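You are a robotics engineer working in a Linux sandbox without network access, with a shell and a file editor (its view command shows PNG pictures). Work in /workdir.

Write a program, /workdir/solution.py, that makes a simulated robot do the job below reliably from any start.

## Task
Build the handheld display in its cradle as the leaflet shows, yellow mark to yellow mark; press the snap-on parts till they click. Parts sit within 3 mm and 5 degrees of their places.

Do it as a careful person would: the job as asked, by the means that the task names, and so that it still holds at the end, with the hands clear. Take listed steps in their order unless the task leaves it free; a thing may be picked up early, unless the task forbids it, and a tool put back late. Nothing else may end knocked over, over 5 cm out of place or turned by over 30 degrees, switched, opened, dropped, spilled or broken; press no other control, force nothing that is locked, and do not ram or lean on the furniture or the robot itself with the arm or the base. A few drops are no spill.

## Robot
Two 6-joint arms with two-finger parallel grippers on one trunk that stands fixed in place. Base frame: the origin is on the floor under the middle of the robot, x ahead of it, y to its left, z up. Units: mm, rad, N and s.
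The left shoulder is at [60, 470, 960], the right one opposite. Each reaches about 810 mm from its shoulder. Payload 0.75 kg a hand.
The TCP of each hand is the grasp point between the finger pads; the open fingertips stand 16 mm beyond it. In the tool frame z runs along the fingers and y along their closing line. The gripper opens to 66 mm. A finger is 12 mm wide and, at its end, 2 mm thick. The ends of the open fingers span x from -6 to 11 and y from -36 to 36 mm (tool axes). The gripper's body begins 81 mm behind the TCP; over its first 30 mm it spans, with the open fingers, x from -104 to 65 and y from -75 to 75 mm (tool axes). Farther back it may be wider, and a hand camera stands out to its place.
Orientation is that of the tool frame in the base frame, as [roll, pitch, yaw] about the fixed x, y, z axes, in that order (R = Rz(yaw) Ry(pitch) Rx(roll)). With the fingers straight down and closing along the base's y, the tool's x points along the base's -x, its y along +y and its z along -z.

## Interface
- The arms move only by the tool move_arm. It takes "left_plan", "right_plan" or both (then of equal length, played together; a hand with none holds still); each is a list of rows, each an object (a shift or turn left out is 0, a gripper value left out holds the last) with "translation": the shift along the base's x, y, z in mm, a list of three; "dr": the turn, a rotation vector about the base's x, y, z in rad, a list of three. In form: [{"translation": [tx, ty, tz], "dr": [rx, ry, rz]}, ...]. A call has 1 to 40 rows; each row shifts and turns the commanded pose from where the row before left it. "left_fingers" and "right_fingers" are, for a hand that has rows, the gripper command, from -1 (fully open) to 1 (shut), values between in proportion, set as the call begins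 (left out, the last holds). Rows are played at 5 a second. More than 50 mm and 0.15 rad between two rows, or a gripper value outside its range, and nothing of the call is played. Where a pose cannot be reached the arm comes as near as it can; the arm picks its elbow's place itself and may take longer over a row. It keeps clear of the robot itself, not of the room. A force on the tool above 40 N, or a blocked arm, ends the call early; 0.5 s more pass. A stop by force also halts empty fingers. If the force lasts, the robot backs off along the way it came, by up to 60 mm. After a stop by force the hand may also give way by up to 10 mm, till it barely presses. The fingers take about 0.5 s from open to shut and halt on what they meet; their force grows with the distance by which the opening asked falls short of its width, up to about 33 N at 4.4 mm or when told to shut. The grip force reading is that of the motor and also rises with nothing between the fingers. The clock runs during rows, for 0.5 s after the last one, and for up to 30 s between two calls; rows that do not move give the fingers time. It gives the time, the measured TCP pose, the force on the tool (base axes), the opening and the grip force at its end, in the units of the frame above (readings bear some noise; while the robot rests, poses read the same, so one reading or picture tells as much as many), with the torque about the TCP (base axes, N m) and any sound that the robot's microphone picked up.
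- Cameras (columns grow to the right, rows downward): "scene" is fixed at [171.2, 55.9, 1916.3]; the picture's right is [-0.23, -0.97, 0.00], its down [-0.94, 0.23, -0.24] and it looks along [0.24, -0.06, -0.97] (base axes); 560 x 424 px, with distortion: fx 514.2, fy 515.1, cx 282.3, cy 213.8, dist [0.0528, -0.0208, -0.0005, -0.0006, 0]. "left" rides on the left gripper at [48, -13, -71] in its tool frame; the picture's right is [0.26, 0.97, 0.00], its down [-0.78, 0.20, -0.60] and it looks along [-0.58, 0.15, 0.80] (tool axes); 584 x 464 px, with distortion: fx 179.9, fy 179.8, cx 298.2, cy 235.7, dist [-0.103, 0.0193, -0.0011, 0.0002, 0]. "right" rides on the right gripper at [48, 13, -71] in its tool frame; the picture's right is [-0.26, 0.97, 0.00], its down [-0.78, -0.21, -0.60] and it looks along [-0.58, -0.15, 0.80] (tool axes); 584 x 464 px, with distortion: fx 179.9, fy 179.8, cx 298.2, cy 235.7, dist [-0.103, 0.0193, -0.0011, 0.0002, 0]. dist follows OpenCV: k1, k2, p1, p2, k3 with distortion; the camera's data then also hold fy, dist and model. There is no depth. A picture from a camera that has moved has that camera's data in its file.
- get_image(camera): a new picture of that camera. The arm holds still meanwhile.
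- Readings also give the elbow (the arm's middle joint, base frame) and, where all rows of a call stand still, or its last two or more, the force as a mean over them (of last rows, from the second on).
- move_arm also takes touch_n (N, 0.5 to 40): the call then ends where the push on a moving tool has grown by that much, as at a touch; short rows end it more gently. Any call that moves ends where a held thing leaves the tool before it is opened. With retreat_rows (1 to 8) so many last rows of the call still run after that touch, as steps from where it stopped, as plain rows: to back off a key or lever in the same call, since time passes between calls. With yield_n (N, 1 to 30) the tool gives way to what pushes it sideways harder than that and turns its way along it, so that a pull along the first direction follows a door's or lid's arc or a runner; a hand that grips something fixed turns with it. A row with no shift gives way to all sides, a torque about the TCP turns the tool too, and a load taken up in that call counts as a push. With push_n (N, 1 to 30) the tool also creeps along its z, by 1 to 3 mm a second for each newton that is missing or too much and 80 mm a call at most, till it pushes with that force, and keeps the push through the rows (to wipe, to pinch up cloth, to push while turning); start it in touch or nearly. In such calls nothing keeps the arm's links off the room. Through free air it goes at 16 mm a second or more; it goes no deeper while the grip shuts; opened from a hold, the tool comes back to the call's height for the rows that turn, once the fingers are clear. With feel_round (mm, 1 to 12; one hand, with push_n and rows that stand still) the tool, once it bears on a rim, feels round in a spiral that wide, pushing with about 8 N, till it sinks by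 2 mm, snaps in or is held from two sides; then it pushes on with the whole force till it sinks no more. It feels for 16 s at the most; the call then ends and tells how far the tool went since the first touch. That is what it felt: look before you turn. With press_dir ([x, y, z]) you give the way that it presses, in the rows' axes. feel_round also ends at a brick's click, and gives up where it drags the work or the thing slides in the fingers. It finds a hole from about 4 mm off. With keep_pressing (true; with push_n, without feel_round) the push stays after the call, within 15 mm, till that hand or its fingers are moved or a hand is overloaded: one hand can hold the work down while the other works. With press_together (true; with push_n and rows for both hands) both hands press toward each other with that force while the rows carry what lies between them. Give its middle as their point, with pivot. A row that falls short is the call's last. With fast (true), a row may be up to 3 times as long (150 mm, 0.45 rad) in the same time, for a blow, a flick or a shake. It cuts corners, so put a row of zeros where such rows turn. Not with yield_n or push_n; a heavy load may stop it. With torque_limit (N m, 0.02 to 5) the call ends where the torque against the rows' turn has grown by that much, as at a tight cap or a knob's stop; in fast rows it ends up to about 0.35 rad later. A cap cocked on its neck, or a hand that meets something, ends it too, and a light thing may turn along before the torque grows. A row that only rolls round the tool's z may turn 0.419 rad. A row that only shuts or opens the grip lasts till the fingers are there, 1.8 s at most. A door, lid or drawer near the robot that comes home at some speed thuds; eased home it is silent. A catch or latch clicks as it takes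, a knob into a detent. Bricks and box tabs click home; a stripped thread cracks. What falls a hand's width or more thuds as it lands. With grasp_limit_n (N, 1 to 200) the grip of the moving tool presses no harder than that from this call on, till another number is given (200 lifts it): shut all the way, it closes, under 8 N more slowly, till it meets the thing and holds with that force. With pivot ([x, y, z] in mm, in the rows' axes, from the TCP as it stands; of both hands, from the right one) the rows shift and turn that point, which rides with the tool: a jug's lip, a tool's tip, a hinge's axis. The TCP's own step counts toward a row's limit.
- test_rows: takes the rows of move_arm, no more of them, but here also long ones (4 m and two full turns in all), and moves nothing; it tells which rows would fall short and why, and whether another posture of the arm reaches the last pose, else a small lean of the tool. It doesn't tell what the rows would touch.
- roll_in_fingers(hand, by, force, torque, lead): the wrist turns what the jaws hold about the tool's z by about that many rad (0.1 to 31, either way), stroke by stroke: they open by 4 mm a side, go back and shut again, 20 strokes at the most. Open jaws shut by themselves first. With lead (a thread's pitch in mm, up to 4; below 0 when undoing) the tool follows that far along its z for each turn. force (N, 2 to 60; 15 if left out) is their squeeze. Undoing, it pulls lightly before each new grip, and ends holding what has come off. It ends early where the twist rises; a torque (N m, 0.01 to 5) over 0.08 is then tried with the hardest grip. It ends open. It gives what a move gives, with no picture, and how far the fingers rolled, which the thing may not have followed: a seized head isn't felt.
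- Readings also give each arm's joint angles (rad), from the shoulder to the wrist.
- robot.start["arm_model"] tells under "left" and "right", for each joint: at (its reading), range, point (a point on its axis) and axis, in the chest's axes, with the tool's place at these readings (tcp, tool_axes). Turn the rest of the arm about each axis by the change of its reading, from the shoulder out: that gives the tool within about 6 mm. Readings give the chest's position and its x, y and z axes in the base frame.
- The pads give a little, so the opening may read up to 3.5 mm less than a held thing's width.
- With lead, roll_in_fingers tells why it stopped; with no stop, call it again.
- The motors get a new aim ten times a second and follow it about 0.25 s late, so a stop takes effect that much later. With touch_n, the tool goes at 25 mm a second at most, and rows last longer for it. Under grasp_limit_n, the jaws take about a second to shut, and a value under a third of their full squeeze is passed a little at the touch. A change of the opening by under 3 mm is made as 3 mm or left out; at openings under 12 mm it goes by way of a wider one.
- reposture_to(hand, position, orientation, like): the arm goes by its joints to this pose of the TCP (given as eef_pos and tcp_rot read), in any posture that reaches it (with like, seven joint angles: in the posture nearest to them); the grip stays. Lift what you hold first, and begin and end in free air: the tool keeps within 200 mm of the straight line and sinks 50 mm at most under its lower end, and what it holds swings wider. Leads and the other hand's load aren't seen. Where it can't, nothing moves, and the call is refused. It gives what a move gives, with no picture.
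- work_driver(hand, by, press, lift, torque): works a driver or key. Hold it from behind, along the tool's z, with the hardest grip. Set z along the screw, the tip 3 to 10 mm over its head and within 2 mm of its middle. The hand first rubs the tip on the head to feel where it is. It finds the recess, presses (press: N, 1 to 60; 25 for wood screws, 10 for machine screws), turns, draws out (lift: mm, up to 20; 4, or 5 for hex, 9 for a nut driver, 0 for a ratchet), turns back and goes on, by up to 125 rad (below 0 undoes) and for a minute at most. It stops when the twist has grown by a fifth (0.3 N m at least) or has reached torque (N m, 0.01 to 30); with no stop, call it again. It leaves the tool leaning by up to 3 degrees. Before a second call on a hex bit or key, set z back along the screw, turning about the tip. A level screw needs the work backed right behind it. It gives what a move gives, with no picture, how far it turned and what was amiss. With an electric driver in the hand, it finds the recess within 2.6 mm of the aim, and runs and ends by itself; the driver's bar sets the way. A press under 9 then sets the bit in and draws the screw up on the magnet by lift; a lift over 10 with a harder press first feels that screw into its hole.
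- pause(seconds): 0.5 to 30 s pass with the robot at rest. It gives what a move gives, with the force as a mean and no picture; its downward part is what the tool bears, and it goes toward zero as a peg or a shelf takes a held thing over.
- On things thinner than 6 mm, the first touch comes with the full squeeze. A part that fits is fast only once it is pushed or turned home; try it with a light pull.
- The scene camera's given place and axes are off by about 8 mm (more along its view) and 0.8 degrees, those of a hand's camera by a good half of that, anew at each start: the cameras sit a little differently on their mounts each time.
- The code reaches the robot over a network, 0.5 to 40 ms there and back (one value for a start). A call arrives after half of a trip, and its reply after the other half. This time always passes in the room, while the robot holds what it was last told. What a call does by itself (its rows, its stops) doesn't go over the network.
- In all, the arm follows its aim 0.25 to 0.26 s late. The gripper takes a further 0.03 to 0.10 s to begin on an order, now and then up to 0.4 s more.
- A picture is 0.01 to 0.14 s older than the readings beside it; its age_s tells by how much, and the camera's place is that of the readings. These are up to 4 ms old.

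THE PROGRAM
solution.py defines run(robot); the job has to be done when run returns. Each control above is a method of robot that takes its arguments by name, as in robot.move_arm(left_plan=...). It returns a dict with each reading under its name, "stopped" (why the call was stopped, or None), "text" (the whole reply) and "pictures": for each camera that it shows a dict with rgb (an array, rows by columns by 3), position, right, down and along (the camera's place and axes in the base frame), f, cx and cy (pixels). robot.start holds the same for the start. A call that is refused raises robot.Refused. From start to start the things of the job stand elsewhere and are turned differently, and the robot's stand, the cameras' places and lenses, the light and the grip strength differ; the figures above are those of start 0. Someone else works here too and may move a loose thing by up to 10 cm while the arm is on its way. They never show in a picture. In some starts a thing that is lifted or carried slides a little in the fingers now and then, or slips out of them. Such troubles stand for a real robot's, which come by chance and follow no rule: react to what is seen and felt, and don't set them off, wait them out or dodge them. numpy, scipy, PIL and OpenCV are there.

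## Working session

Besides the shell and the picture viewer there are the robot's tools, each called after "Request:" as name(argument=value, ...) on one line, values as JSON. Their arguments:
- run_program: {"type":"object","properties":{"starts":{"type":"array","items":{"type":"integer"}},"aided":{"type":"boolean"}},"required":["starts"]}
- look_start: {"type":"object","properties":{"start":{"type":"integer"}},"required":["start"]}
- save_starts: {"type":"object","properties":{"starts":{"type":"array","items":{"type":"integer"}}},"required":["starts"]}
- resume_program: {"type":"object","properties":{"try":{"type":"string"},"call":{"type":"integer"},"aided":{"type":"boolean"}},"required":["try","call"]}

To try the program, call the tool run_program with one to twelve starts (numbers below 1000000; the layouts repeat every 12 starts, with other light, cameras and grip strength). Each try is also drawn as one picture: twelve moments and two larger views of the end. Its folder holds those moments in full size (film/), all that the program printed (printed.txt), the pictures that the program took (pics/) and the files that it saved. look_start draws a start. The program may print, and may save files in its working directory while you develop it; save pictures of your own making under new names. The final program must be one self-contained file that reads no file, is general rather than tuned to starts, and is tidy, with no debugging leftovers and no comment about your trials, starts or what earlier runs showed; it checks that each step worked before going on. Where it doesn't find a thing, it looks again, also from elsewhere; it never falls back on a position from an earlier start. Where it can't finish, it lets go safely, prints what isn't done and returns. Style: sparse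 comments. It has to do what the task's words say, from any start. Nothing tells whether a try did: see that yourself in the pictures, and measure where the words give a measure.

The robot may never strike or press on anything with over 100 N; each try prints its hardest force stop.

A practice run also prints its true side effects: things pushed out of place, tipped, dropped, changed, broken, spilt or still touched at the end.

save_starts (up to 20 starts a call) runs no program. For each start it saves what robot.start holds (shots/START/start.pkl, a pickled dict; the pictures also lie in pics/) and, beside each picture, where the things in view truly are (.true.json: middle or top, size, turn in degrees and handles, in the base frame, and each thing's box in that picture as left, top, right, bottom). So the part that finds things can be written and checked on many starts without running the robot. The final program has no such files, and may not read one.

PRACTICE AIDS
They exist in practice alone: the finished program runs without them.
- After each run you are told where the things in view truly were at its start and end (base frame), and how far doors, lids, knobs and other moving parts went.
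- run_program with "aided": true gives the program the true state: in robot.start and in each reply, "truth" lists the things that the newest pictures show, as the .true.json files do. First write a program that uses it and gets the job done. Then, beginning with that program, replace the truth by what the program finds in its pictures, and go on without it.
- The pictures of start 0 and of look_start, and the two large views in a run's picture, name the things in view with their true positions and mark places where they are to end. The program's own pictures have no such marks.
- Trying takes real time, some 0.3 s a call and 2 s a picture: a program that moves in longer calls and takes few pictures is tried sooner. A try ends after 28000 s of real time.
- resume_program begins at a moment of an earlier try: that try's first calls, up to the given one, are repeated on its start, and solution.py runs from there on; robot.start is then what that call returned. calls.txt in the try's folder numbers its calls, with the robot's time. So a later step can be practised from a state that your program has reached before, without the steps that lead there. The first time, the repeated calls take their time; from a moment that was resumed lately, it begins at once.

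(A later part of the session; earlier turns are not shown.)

```bash
cd /workdir; wc -l src/*.py devjob.py; cat src/a_head.py src/b_solids.py src/c_parts.py
```

```text
   93 src/a_head.py
   97 src/b_solids.py
  122 src/c_parts.py
  277 src/d_vision.py
   37 src/e_belief.py
  226 src/f_arm.py
  113 src/g_scene.py
  312 src/h_job.py
   64 devjob.py
 1341 total
"""Assembles the handheld display in its cradle, guided by the two hand cameras."""
from collections import namedtuple
from copy import copy
from itertools import product

import cv2
import numpy as np
from numpy.lib.stride_tricks import sliding_window_view
from scipy.linalg import block_diag
from scipy.ndimage import gaussian_filter1d
from scipy.spatial import ConvexHull
from scipy.spatial.transform import Rotation

cv2.setNumThreads(1)
DEG = np.pi / 180
LEVER = np.array([1, 1, 1, 150, 150, 150])


# ---------------------------------------------------------------- poses (4 x 4, mm)

def pose(p=(0, 0, 0), rot=None):
    T = np.eye(4)
    T[:3, 3] = p
    if rot is not None:
        T[:3, :3] = rot
    return T


def rotation(v):
    return cv2.Rodrigues(np.asarray(v, float))[0]


def twist(d):
    return pose(d[:3], rotation(d[3:]))


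def untwist(T):
    return np.r_[T[:3, 3], Rotation.from_matrix(T[:3, :3]).as_rotvec()]


def gap(A, B):
    """The shift and the turn from A to B, in the base's axes."""
    return np.r_[B[:3, 3] - A[:3, 3], Rotation.from_matrix(B[:3, :3] @ A[:3, :3].T).as_rotvec()]


def inv(T):
    return pose(-T[:3, :3].T @ T[:3, 3], T[:3, :3].T)


def apply(T, pts):
    return np.asarray(pts, float) @ T[:3, :3].T + T[:3, 3]


def flat(x, y, z, yaw=0.0):
    return pose((x, y, z), rotation((0, 0, yaw)))


def leaning(heading, lean):
    """Tool axes with the camera's side towards `heading` and the fingers leaning that way by `lean`."""
    return rotation((0, 0, heading)) @ rotation((0, np.pi - lean, 0)) @ rotation((0, 0, np.pi))


def yaw_of(T):
    return np.arctan2(T[1, 0] - T[0, 1], T[0, 0] + T[1, 1])


def tilt_of(T):
    return np.arccos(np.clip(T[2, 2], -1, 1))


def shifted(T, d):
    return pose(T[:3, 3] + d, T[:3, :3])


def wrap(a, period=2 * np.pi):
    return (a + period / 2) % period - period / 2


def norm(v):
    return np.linalg.norm(v, axis=-1)


def adjoint(T):
    """Carries a twist from the frame T to the frame that T is given in."""
    R, (x, y, z) = T[:3, :3], T[:3, 3]
    return np.block([[R, np.array([[0, -z, y], [z, 0, -x], [-y, x, 0]]) @ R], [np.zeros((3, 3)), R]])


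def root(covariance):
    values, vectors = np.linalg.eigh(covariance)
    return vectors * np.sqrt(np.maximum(values, 0))


# ---------------------------------------------------------------- solid models

class Solid:
    """A convex body, less the convex bodies in `cuts`."""

    def __init__(self, pts, colour=None, cuts=(), edges=True):
        self.pts, self.cuts, self.has_edges = np.asarray(pts, float), cuts, edges
        self.colour = None if colour is None else np.asarray(colour, float)
        hull = ConvexHull(self.pts)
        eq = hull.equations
        face = (np.abs((eq[:, None] - eq[None]) * [1, 1, 1, 0.02]).max(2) < 2e-3).argmax(1)
        self.planes = eq[np.unique(face)]
        self.centre = (self.pts.min(0) + self.pts.max(0)) / 2
        self.radius = norm(self.pts - self.centre).max()
        self.edges = sorted((*sorted(np.delete(tri, k)), eq[i, :3].tolist(), eq[j, :3].tolist())
                            for i, tri in enumerate(hull.simplices) for k, j in enumerate(hull.neighbors[i])
                            if face[i] < face[j])

    def span(self, origin, rays):
        """Where each ray enters and leaves, and the faces there."""
        slope = rays @ self.planes[:, :3].T
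        slope[slope == 0] = 1e-12
        t = -(self.planes[:, :3] @ origin + self.planes[:, 3]) / slope
        near, far = np.where(slope < 0, t, -np.inf), np.where(slope > 0, t, np.inf)
        i, j, k = near.argmax(1), far.argmin(1), np.arange(len(rays))
        return near[k, i], far[k, j], self.planes[i, :3], self.planes[j, :3]

    def hit(self, origin, rays):
        t, leave, normal, _ = self.span(origin, rays)
        colour = np.tile(self.colour, (len(rays), 1))
        spans = [cut.span(origin, rays) for cut in self.cuts]
        for _ in range(min(len(spans), 2)):
            for cut, (t0, t1, _, n1) in zip(self.cuts, spans):
                inside = (t0 <= t + 1e-6) & (t1 > t)
                t[inside], normal[inside] = t1[inside], -n1[inside]
                colour[inside] = self.colour if cut.colour is None else cut.colour
        return np.where((t < leave) & (t > 0), t, np.inf), normal, colour


class Shape:
    """Solids in one frame, with points along their edges. The first solid is the main one."""

    def __init__(self, solids, step=2.5, glossy=False):
        self.solids, self.face, self.glossy, self.light, rows = solids, solids[0].pts[:, 2].max(), glossy, 1.0, []
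        for body in [b for s in solids for b in (s, *s.cuts) if b.has_edges]:
            for i, j, n0, n1 in body.edges:
                a, d = body.pts[i], body.pts[j] - body.pts[i]
                count = max(1, int(norm(d) / step + 0.37))
                rows += [[*(a + d * (k + 0.5) / count), *(d / count), *n0, *n1] for k in range(count)]
        rows = np.array(rows).reshape(-1, 4, 3)
        self.pts, self.along, self.n0, self.n1 = rows.transpose(1, 0, 2)
        self.sharp = (self.n0 * self.n1).sum(1) < 0.8
        self.corners = np.vstack([s.pts for s in solids])
        self.low, self.high = self.corners.min(0), self.corners.max(0)


def loft(*layers):
    return [(x, y, z) for outline, z in layers for x, y in outline]


def rect(length, width, x=0.0, y=0.0, corner=0.0):
    a, b = length / 2, width / 2
    if not corner:
        return [(x + sx * a, y + sy * b) for sx in (-1, 1) for sy in (-1, 1)]
    return [(x + sx * (a - corner + corner * np.cos(t)), y + sy * (b - corner + corner * np.sin(t)))
            for sx in (-1, 1) for sy in (-1, 1) for t in np.linspace(0, np.pi / 2, 4)]


def disc(diameter, x=0.0, y=0.0):
    n = 12 if diameter < 10 else 20 if diameter < 25 else 32
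    r = diameter / 2 / np.cos(0.8 * np.pi / n)
    return [(x + r * np.cos(t), y + r * np.sin(t)) for t in np.arange(n) * 2 * np.pi / n]


def slab(outline, z0, z1, colour=None, cuts=(), edges=True):
    return Solid(loft((outline, z0), (outline, z1)), colour, cuts, edges)


def cast(scene, origin, rays):
    """Depth, shaded colour and index in `scene` (-1: the bench) along unit rays."""
    depth = np.where(rays[:, 2] < -1e-3, (BENCH_Z - origin[2]) / np.minimum(rays[:, 2], -1e-3), 1e6)
    colour, owner = np.tile(np.array(BENCH, float), (len(rays), 1)), np.full(len(rays), -1)
    for index, (shape, T) in enumerate(scene):
        o, local = apply(inv(T), origin), rays @ T[:3, :3]
        for solid in shape.solids:
            v = solid.centre - o
            reach = v @ v - solid.radius ** 2
            near = np.flatnonzero(local @ v > np.sqrt(reach)) if reach > 0 else np.arange(len(rays))
            if len(near):
                t, normal, albedo = solid.hit(o, local[near])
                first = t < depth[near]
                k = near[first]
                depth[k], owner[k] = t[first], index
                colour[k] = shape.light * albedo[first] * (0.6 + 0.4 * np.maximum(normal[first] @ T[2, :3], 0))[:, None]
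    return depth, colour, owner


# ---------------------------------------------------------------- the parts (x towards the yellow end, foot at z = 0)

BENCH_Z = 740.0
BENCH, FOAM, PINK = (45, 135, 125), (68, 68, 73), (240, 170, 190)
WHITE, YELLOW, RED, BLACK = (245, 245, 240), (238, 212, 70), (228, 85, 82), (15, 15, 15)
SIDES = (-1, 1)
POSTS = [(60 * i, 15 * j) for i in SIDES for j in SIDES]


def guide(length, width, x, y, z0, z1, z2):
    """A white bar with a roof."""
    ridge = rect(length, 0.2, x, y) if length > width else rect(0.2, width, x, y)
    return Solid(loft((rect(length, width, x, y), z0), (rect(length, width, x, y), z1), (ridge, z2)), WHITE)


def cradle_shape():
    return Shape([slab(rect(196.4, 103.5), 1.6, 10, (180, 190, 195)), slab(rect(10, 40, 91.2), 10, 10.2, YELLOW),
                  *(guide(7, 43.5, 79.6 * i, 0, 10, 15.4, 20.4) for i in SIDES),
                  *(guide(27, 7, 57 * i, 33.15 * j, 10, 15.4, 20.4) for i in SIDES for j in SIDES),
                  *(slab(disc(8.3, 90.5 * i, 44.3 * j), 10, 10.3, (110, 115, 120)) for i in SIDES for j in SIDES)])


def shell_shape():
    grey, dark = (105, 113, 122), (70, 76, 85)
    return Shape([
        slab(rect(150, 57.7, corner=4), 0.5, 12.8, grey, [slab(rect(144.4, 52, corner=1.5), 3.1, 12.81)]),
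        slab(disc(35, 30.2), 3.1, 6.5, (95, 105, 115), [slab(disc(29.4, 30.2), 3.09, 6.51, dark)]),
        slab(rect(6.2, 24.3, 2.2), 3.1, 3.2, RED), slab(rect(3, 24, 74), 8, 14.4, YELLOW),
        *(Solid(loft((disc(4.7, *p), 3.1), (disc(4.7, *p), 21.5), (disc(3, *p), 24)), (105, 90, 25)) for p in POSTS),
        *(slab(rect(2.3, 18, x), 3.1, 5.3, grey) for x in (7, -46.8)),
        *(slab(rect(10, 2.3, x, 18.9 * j), 3.1, 5.3, grey) for x in (0, -40) for j in SIDES),
        *(slab(rect(1.7, 44.5, 71.5 * i), 3.1, 15.2, dark) for i in SIDES),
        *(slab(rect(23.7, 1.7, 58 * i, 25.1 * j), 3.1, 15.2, dark) for i in SIDES for j in SIDES)])


def board_shape():
    steel = (185, 190, 190)
    keys = [body for y in (-16, 0, 16) for body in (
        slab(rect(8, 8, 27, y), 1.6, 7.5, steel), slab(disc(6.6, 27, y), 7.5, 19.7, (45, 45, 48)),
        slab(disc(4.5, 27, y), 19.7, 24.4, WHITE))]
    return Shape([
        slab(rect(137, 46), 0, 1.6, (58, 140, 85), [slab(disc(5.6, *p), -0.01, 1.61) for p in POSTS]),
        *(guide(2.7, 16, x, 0, 1.6, 4, 6.2) for x in (-50.3, 10.3)),
        *(guide(12, 2.7, x, 17.5 * j, 1.6, 4, 6.2) for x in (-40, 0) for j in SIDES),
        slab(rect(14, 14, -30), 1.6, 1.7, (75, 75, 80)), *keys, slab(rect(14, 12, 54), 1.6, 9.3, steel),
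        slab(disc(8.5, 54), 9.3, 19.2, (110, 140, 130)), slab(disc(4.4, 54), 19.2, 28.6, (150, 160, 160))])


def frame_shape():
    notches = [slab(rect(21.4, 6.72, 0, 19.65 * j), 3.19, 11.81) for j in SIDES]
    return Shape([slab(rect(68, 46), 3.2, 11.8, WHITE, [slab(rect(59.2, 41.2), 5.5, 11.81), *notches]),
                  slab(rect(56, 31), 0, 3.2, WHITE)])


def bezel_shape():
    return Shape([slab(rect(72.4, 50.4), 4, 5, (135, 150, 155), [slab(rect(54, 35), 3.99, 5.01)]),
                  slab(rect(72.4, 50.4), 0, 4, (80, 85, 90), [slab(rect(70, 48), -0.01, 4.01)])])


def cover_shape():
    holes = [disc(11.6, 54), rect(54, 35, -20), *(disc(9.6, 27, y) for y in (-16, 0, 16))]
    return Shape([slab(rect(150, 58), 0, 22, (242, 180, 90), [
        *(slab(hole, 19.9, 22.01) for hole in holes), slab(rect(145, 53), -0.01, 20, (90, 60, 30), edges=False)])])


def finger_shape(side):
    def across(x, z):
        return [(x, side * (-0.1 + (16 - z) * 0.0918), z), (x, side * (1.94 + (16 - z) * 0.405), z)]

    wedge = [p for x, z in ((4.3, 16), (-5.4, 16), (16.1, -40), (14, -50), (-28.2, -50)) for p in across(x, z)]
    knuckle = [(x, side * y, z) for x, z in disc(18.3, 14.6, -49.8) for y in (6.5, 24.9 - (z + 49.8) / 10)]
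    heel = [(x, side * y, z) for y in (5.5, 25)
            for x, z in ((-27.5, -47), (-29.6, -54.5), (-27, -57), (-21, -58.8), (15, -58.8), (15, -47))]
    stem = [(x, side * y, z) for x in (-22, 14) for y in (6.7, 26) for z in (-55, -85)]
    return Shape([Solid(np.add(pts, (3.1, 0, 0.5)), BLACK, edges=sharp)
                  for pts, sharp in ((wedge, True), (knuckle, True), (heel, False), (stem, False))], 1.5)


def cap_shape(colour):
    return Shape([slab(disc(12.8), 0, 12, colour)], 1.5)


SHAPES = {
    "cradle": cradle_shape(),
    "shell": shell_shape(),
    "speaker": Shape([slab(disc(28), 0, 9.9, (190, 200, 200)), slab(disc(24.3), 9.9, 10, (72, 75, 78))]),
    "battery": Shape([slab(rect(44, 33.5, -2.8), 0, 9.8, (90, 145, 230)), slab(rect(5.6, 33.5, 22), 0, 9.8, RED)]),
    "spacer": Shape([slab(disc(12), 0, 13, WHITE, [slab(disc(5.5), -0.01, 13.01, (110, 110, 110))])], 1.5),
    "board": board_shape(),
    "frame": frame_shape(),
    "light guide": Shape([slab(rect(58, 40), 0, 3, (190, 230, 245))]),
    "diffuser": Shape([slab(rect(58, 40), 0, 1, WHITE)]),
    "screen": Shape([slab(rect(58, 40), 0, 2, (38, 42, 46)), slab(rect(4.2, 28.4, -26.9), 2, 2.2, (215, 160, 50))],
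                    glossy=True),
    "bezel": bezel_shape(),
    "cover": cover_shape(),
    "red cap": cap_shape(RED),
    "yellow cap": cap_shape(YELLOW),
    "green cap": cap_shape((80, 185, 110)),
    "knob": Shape([slab(disc(21.5), 0, 15.9, (35, 37, 42)), slab(disc(21.4), 15.9, 16, (70, 70, 75))], 1.5),
}
FINGERS = [finger_shape(side) for side in SIDES]


def rest(pedestal=None, height=0):
    """What lies right under a part that waits on a foam holder."""
    solids = [slab(rect(190, 120) if pedestal else rect(60, 60), -height - 5, -height, FOAM, edges=False)]
    if pedestal:
        solids.append(slab(rect(*pedestal), -height, 4 if height < 12 else 0, PINK))
    return [(Shape([*solids, slab(rect(1, 1), -height - 3, -height - 2, FOAM)]), np.eye(4))]


# for each part: the height of its foot while it waits, what it waits on, and the turn after which it looks alike
WAITING = {
    "cradle": (740, [], 2 * np.pi), "shell": (740, [], 2 * np.pi), "cover": (740, [], 2 * np.pi),
    "battery": (740, [], 2 * np.pi), "speaker": (740, [], 0),
    "board": (757, rest((120, 34), 12), 2 * np.pi), "frame": (757, rest((56, 34), 12), np.pi),
    "light guide": (757, rest((46, 28), 12), np.pi), "diffuser": (757, rest((46, 28), 12), np.pi),
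    "screen": (757, rest((46, 28), 12), 2 * np.pi), "bezel": (753, rest((60, 38), 8), np.pi),
    **{kind: (746, rest(), 0) for kind in ("spacer", "red cap", "yellow cap", "green cap", "knob")}}
```

```bash
cd /workdir; cat src/d_vision.py src/e_belief.py
```

```text
# ---------------------------------------------------------------- fitting models to pictures

class View:
    """A picture, its lens and the best known pose of its camera."""
    lenses = {}

    def __init__(self, picture):
        self.rgb = np.asarray(picture["rgb"], np.float32)
        self.f = np.array([picture["f"], picture.get("fy", picture["f"])])
        self.c = np.array([picture["cx"], picture["cy"]])
        self.dist = np.array(picture.get("dist", [0] * 5), float)
        self.size = np.array(self.rgb.shape[1::-1])
        axes = np.array([picture["right"], picture["down"], picture["along"]], float).T
        self.T = pose(picture["position"], Rotation.from_matrix(axes).as_matrix())
        self.blurred = {}

    def pixels(self, q):
        z = np.maximum(q[..., 2], 0.2 * norm(q[..., :2]) + 1e-6)
        x, y = q[..., 0] / z, q[..., 1] / z
        k1, k2, p1, p2, k3 = self.dist
        r = x * x + y * y
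        gain = 1 + r * (k1 + r * (k2 + r * k3))
        return np.stack([x * gain + 2 * p1 * x * y + p2 * (r + 2 * x * x),
                         y * gain + 2 * p2 * x * y + p1 * (r + 2 * y * y)], -1) * self.f + self.c

    def project(self, pts):
        return self.pixels(apply(inv(self.T), pts))

    def rays(self, uv):
        key = (*self.f, *self.c, *self.dist)
        if key not in self.lenses:
            grid = np.stack(np.meshgrid(*map(np.arange, self.size)), -1).reshape(-1, 1, 2).astype(np.float32)
            K = np.array([[self.f[0], 0, self.c[0]], [0, self.f[1], self.c[1]], [0, 0, 1]])
            xy = cv2.undistortPointsIter(grid, K, self.dist, None, None, (cv2.TERM_CRITERIA_COUNT, 30, 0))
            self.lenses[key] = xy.reshape(*self.size[::-1], 2)
        xy = lookup(self.lenses[key], uv).astype(float)
        d = np.concatenate([xy, np.ones_like(xy[..., :1])], -1) @ self.T[:3, :3].T
        return d / norm(d)[..., None]

    def shows(self, uv, margin=3):
        """The gripper's body may fill the lowest fifth of a picture."""
        return ((uv > margin) & (uv < self.size * [1, 0.8] - 1 - margin)).all(-1)

    def image(self, scale):
        if scale not in self.blurred:
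            self.blurred[scale] = cv2.GaussianBlur(self.rgb, (0, 0), 0.6 * scale) if scale > 1 else self.rgb
        return self.blurred[scale]


def lookup(image, uv):
    pts = np.asarray(uv, np.float32).reshape(-1, 2)
    padded = np.vstack([pts, np.zeros((1024 - len(pts) % 1024, 2), np.float32)]).reshape(-1, 1024, 2)
    out = cv2.remap(image, padded, None, cv2.INTER_LINEAR, borderMode=cv2.BORDER_REPLICATE)
    return out.reshape(-1, *image.shape[2:])[:len(pts)].reshape(*np.shape(uv)[:-1], *image.shape[2:])


class Edges:
    """The visible edge points of the bodies in `group`, each with the colour profile expected across it."""
    TAPS = np.arange(-3.25, 3.3, 0.5)

    def __init__(self, view, group, others=(), scale=1, most=900):
        self.view, self.scale, eye = view, scale, view.T[:3, 3]
        parts = []
        for index, (shape, T) in enumerate(group):
            sight = shape.pts - apply(inv(T), eye)
            k = np.flatnonzero(shape.sharp | ((shape.n0 * sight).sum(1) * (shape.n1 * sight).sum(1) < 0))
            parts.append(np.c_[apply(T, shape.pts[k]), shape.along[k] @ T[:3, :3].T, np.full(len(k), index), k])
        parts = np.vstack(parts)
        parts = parts[view.shows(view.project(parts[:, :3]), 4 * scale)]
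        scene = [*group, *others]
        sight = parts[:, :3] - eye
        parts = parts[cast(scene, eye, sight / norm(sight)[:, None])[0] > norm(sight) - 0.7]
        uv = view.project(parts[:, :3])
        tangent = (view.project(parts[:, :3] + 0.01 * parts[:, 3:6]) - uv) * 100
        length = norm(tangent) + 1e-6
        spacing = max(2.0 * scale, length.sum() / most)
        keep = np.diff(np.cumsum(np.minimum(length / spacing, 1)) // 1, prepend=0) > 0
        parts, uv, tangent = parts[keep], uv[keep], (tangent / length[:, None])[keep]
        normal = tangent[:, ::-1] * [1, -1]

        taps = uv[:, None] + normal[:, None] * self.TAPS[:, None] * scale
        depth, colour, owner = cast(scene, eye, view.rays(taps).reshape(-1, 3))
        depth, owner = depth.reshape(-1, 14), owner.reshape(-1, 14)
        far = norm(parts[:, :3] - eye)[:, None]
        own = ((owner == parts[:, 6:7]) & (np.abs(depth - far) < 0.03 * scale * far))[:, 6:8].any(1)
        covered = ((owner >= len(group)) & (depth < far - 1)).any(1) | ~view.shows(taps, 0).all(1)
        colour = colour.reshape(-1, 14, 3)
        step = norm(colour[:, 7] - colour[:, 6])
        slope = gaussian_filter1d(np.diff(colour, axis=1), 1.7, axis=1, mode="constant")
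        k = own & ~covered & (step > 8)
        self.pts, self.source = parts[k, :3], parts[k, 6:].astype(int)
        self.uv, self.normal, self.tangent, self.slope = uv[k], normal[k], tangent[k], slope[k]
        self.contrast = np.sqrt((self.slope ** 2).sum((1, 2)))
        self.weight = self.contrast / (self.contrast + 25)

    def response(self, reach):
        """How well each profile matches the picture at shifts of half a scaled pixel, within +-reach steps."""
        along = np.arange(-reach - 6.5, reach + 7) * 0.5 * self.scale
        line = self.uv[:, None] + self.normal[:, None] * along[:, None]
        image = self.view.image(self.scale)
        seen = sum(lookup(image, line + self.tangent[:, None] * k * self.scale) for k in (-0.8, 0, 0.8)) / 3
        seen = sliding_window_view(np.diff(seen, axis=1), 13, axis=1)
        window = np.exp(-0.5 * (np.arange(-6, 7) / 4.0) ** 2).astype(np.float32)
        match = np.einsum("nscw,nwc->ns", seen, (self.slope * window[:, None]).astype(np.float32))
        energy = np.einsum("nscw,w->ns", seen * seen, window)
        expected = np.sqrt(np.einsum("nwc,w->n", self.slope ** 2, window))[:, None]
        match = match / expected / np.sqrt(energy + 4 + (0.2 * expected) ** 2)
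        return np.where(self.view.shows(line[:, 6:-7], 0), match, 0)

    def jacobian(self, frame):
        """Pixels across each edge for a small twist of the group in `frame`."""
        local = apply(inv(frame), self.pts)
        steps = np.diag([0.01] * 3 + [1e-4] * 3)
        return np.stack([((self.view.project(apply(frame @ twist(d), local)) - self.uv) * self.normal).sum(1) / d.sum()
                         for d in steps], 1)


def peaks(table, centre, width):
    """Per row: place (in steps from the middle) and height of the best peak near `centre`."""
    reach = table.shape[1] // 2
    steps = np.arange(-reach, reach + 1)
    is_peak = np.zeros(table.shape, bool)
    is_peak[:, 1:-1] = (table[:, 1:-1] >= table[:, :-2]) & (table[:, 1:-1] > table[:, 2:])
    best = np.where(is_peak, table * np.exp(-0.5 * ((steps - centre[:, None]) / width) ** 2), 0).argmax(1)
    best, rows = np.clip(best, 1, 2 * reach - 1), np.arange(len(table))
    a, b, c = table[rows, best - 1], table[rows, best], table[rows, best + 1]
    return (best - reach + np.clip(0.5 * (a - c) / np.minimum(a - 2 * b + c, -1e-6), -1, 1),
            np.where(is_peak[rows, best], np.maximum(b, 0), 0))


def search(table, J, weight, spread):
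    """The twist within the prior `spread` that puts most edges on a response."""
    reach, rows, rng = table.shape[1] // 2, np.arange(len(table)), np.random.default_rng(0)
    gain = np.pad(np.maximum(table, 0) ** 2 * weight[:, None], ((0, 0), (1, 1))) / weight.sum()
    gain, J = gaussian_filter1d(gain, 1.0, axis=1), (J @ spread).astype(np.float32)
    best = np.zeros((1, 6))
    for width in (1.1, 0.45, 0.2, 0.08):
        trial = np.vstack([best, best[rng.integers(len(best), size=1200)] + width * rng.standard_normal((1200, 6))])
        index = np.clip(np.rint(trial.astype(np.float32) @ J.T).astype(int) + reach + 1, 0, 2 * reach + 2)
        best = trial[np.argsort(0.004 * (trial ** 2).sum(1) - gain[rows, index].sum(1))[:12]]
    return spread @ best[0]


class Fit:
    """Moves `group` as one body till its edges lie on the picture's.

    `doubt` is the covariance of a twist in `frame` beforehand. The picture alone says: info @ twist = pull.
    """

    def __init__(self, view, group, frame, doubt, others=()):
        doubt = doubt + np.diag([1e-4] * 3 + [1e-8] * 3)
        prior, spread = np.linalg.inv(doubt), root(doubt)
        self.frame, self.score, self.count = frame, 0.0, 0
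        play = norm(spread[:3]).max() * view.f[0] / norm(frame[:3, 3] - view.T[:3, 3])
        size = np.ptp(view.project(np.vstack([apply(T, s.corners) for s, T in group])), axis=0).min()
        scales = (4, 2, 1, 1) if play > 6 and size > 60 else (2, 1, 1) if play > 1.5 and size > 25 else (1, 1)
        for stage, scale in enumerate(scales):
            move = self.frame @ inv(frame)
            edges = Edges(view, [(s, move @ T) for s, T in group], others, scale, 350 if scale > 1 else 800)
            self.count = len(edges.pts)
            if self.count < 5:
                self.score = 0.0
                break
            J = edges.jacobian(self.frame) * 2 / scale
            reach = int(np.clip(2.6 * norm(J @ spread).max(), 8, 40)) if stage == 0 else 8
            table = edges.response(reach)
            if group[0][0].glossy:
                table = np.maximum(table, -0.75 * table)
            d = search(table, J, edges.weight, spread) if stage == 0 else np.zeros(6)
            so_far = untwist(inv(frame) @ self.frame)
            trust = min(1.0, 60 / self.count)
            for width in (3.0, 2.5, 2.0, 1.5, 1.5):
                at, height = peaks(table, J @ d, 1.5 * width)
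                w = edges.weight * height ** 2 / (1 + ((at - J @ d) / width) ** 2) ** 2
                self.info = (J.T * w) @ J * trust
                d = np.linalg.solve(self.info + prior, (J.T * w) @ at * trust - prior @ so_far)
            self.frame = self.frame @ twist(d)
            self.pull = (self.info + prior) @ untwist(inv(frame) @ self.frame)
            self.edges, self.miss, self.used = edges, (at - J @ d) * scale / 2, w
            self.agree = height * np.exp(-0.5 * (self.miss / (0.9 * scale)) ** 2)
            self.score = float(self.agree @ edges.weight / edges.weight.sum())


def tint(rgb):
    rgb = np.asarray(rgb, float) + 15
    return rgb / rgb.sum(-1, keepdims=True) - 1 / 3


def colours(view, shape, T, others):
    """Seen and expected colours at points on a body, and which points lie on it and which beside it."""
    uv = view.project(apply(T, shape.corners))
    low, high = uv.min(0), uv.max(0)
    uv = np.stack(np.meshgrid(*np.linspace(low - 4, high + 4, 40).T), -1).reshape(-1, 2)
    uv = uv[view.shows(uv)]
    _, expected, owner = cast([(shape, T), *others], view.T[:3, 3], view.rays(uv))
    return lookup(view.rgb, uv), expected, owner == 0, (owner != 0) & (expected.max(1) > 20)


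def shaded(view, shape, T, others):
    """The shape as dim as it looks in the shadow of the fingers."""
    seen, expected, on, _ = colours(view, shape, T, others)
    shape = copy(shape)
    if on.sum() > 60:
        shape.light = np.clip(np.median(seen[on].sum(1) / expected[on].sum(1)), 0.2, 1)
    return shape


def likeness(view, shape, T, others):
    seen, expected, on, beside = colours(view, shape, T, others)
    if on.sum() < 60:
        return 0.0
    light = np.log((seen.sum(1) + 60) / (expected.sum(1) + 60))
    seen, expected = tint(seen), tint(expected)
    strength = np.clip((seen * expected).sum(1) / (norm(expected) ** 2 + 1e-6), 0.55, 1.4)
    match = np.exp(-(norm(seen - strength[:, None] * expected) / 0.07) ** 2 - (light / 0.9) ** 2)
    _, hue, share = np.unique(np.rint(expected[on] * 7) @ (1, 10, 100), return_inverse=True, return_counts=True)
    return np.average(match[on], weights=share[hue] ** -0.6) * (0.5 + 0.5 * match[beside].sum() / max(beside.sum(), 1))


def slopes(image):
    """Colour gradients along x and y, of unit length where they are strong."""
    image = cv2.GaussianBlur(np.asarray(image, np.float32), (0, 0), 1.0)
    gx, gy = cv2.Sobel(image, -1, 1, 0, scale=1 / 8), cv2.Sobel(image, -1, 0, 1, scale=1 / 8)
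    size = np.sqrt((gx * gx + gy * gy).sum(2, keepdims=True) + 12)
    return gx / size, gy / size


def sketch(bodies, eye, centre, cells):
    """The colours that `eye` would see through a level grid round `centre`."""
    rays = np.stack([*np.meshgrid(cells, cells), np.zeros((len(cells),) * 2)], -1).reshape(-1, 3) + centre - eye
    return cast(bodies, eye, rays / norm(rays)[:, None])[1].reshape(len(cells), -1, 3).astype(np.float32)


def sightings(view, shape, foot, ground, period, count):
    """The flat poses at which the body best matches the picture, laid out on the plane of the body's top."""
    radius, eye, top = norm(shape.corners[:, :2]).max(), view.T[:3, 3], foot + shape.face
    step = float(np.clip(radius / 14, 1.3, 4))
    half, reach = int(radius / step) + (4 if period else 9), 1.1 * (eye[2] - top) + radius
    cells, span = np.arange(-half, half + 1) * step, np.arange(-reach - 8 * step, reach + 8 * step, step)
    pts = np.stack([*np.meshgrid(eye[0] + span, eye[1] + span), np.full((len(span),) * 2, top)], -1)
    uv, mask = view.project(pts), np.ones(view.rgb.shape[:2], np.float32)
    for solid, U in ((solid, U) for s, U in view.fingers for solid in s.solids):
        cv2.fillConvexPoly(mask, cv2.convexHull(view.project(apply(U, solid.pts)).astype(np.int32)), 0)
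    clear = (view.shows(uv) * lookup(cv2.erode(mask, np.ones((9, 9))), uv))[..., None]
    seen = [g * clear for g in slopes(lookup(view.image(2 if step > 2 else 1), uv))]
    pts = pts[half:-half, half:-half]
    best, turn = np.zeros(pts.shape[:2], np.float32), np.zeros(pts.shape[:2])

    def match(plan, rows, columns):
        model = slopes(plan)
        window = np.s_[rows[0]:rows[-1] + len(cells), columns[0]:columns[-1] + len(cells)]
        return (sum(cv2.matchTemplate(a[window], b, cv2.TM_CCORR) for a, b in zip(seen, model))
                / (np.square(model).sum() + 10))

    def bodies(x, y):
        return [(shape, flat(x, y, foot)), *((s, flat(x, y, foot) @ U) for s, U in ground)]

    everywhere = np.arange(len(pts))
    if period:
        plan = sketch(bodies(0, 0), np.array([0, 0, top + 3000]), (0, 0, top), cells)
        for yaw in np.arange(0, period, 2 * step / radius):
            M = cv2.getRotationMatrix2D((half, half), -yaw / DEG, 1)
            score = match(cv2.warpAffine(plan, M, plan.shape[:2], borderMode=cv2.BORDER_REPLICATE), *[everywhere] * 2)
            best, turn = np.maximum(best, score), np.where(score > best, yaw, turn)
    else:
        for rows, columns in product(np.array_split(everywhere, 6), repeat=2):
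            centre = pts[rows[len(rows) // 2], columns[len(columns) // 2]]
            best[np.ix_(rows, columns)] = match(sketch(bodies(*centre[:2]), eye, centre, cells), rows, columns)
    found = []
    for _ in range(count):
        row, column = np.unravel_index(best.argmax(), best.shape)
        if best[row, column] > 0.15:
            found.append(flat(*pts[row, column, :2], foot, turn[row, column]))
        cv2.circle(best, (int(column), int(row)), int(0.6 * radius / step) + 3, 0, -1)
    return found


# ---------------------------------------------------------------- what is known

class Belief:
    """One Kalman filter over the errors of both arms and of every thing's pose."""

    def __init__(self):
        self.P, self.members = np.zeros((0, 0)), []

    def join(self, member, sigmas):
        n = len(self.P)
        self.P = block_diag(self.P, np.diag(np.square(sigmas)))
        self.members.append(member)
        return slice(n, len(self.P))

    def rows(self, *blocks):
        H = np.zeros((len(blocks[0][1]), len(self.P)))
        for slot, block in blocks:
            H[:, slot] += block
        return H

    def loosen(self, slot, sigmas):
        self.P[slot, slot] += np.diag(np.square(sigmas))

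    def rewrite(self, slot, H):
        """The errors in `slot` become H times the present errors."""
        self.P[slot] = H @ self.P
        self.P[:, slot] = self.P @ H.T

    def update(self, H, miss, noise):
        gain = np.linalg.solve(H @ self.P @ H.T + noise, H @ self.P).T
        change = gain @ miss
        self.P -= gain @ H @ self.P
        self.P = (self.P + self.P.T) / 2
        for member in self.members:
            member.correct(change[member.slot])
```

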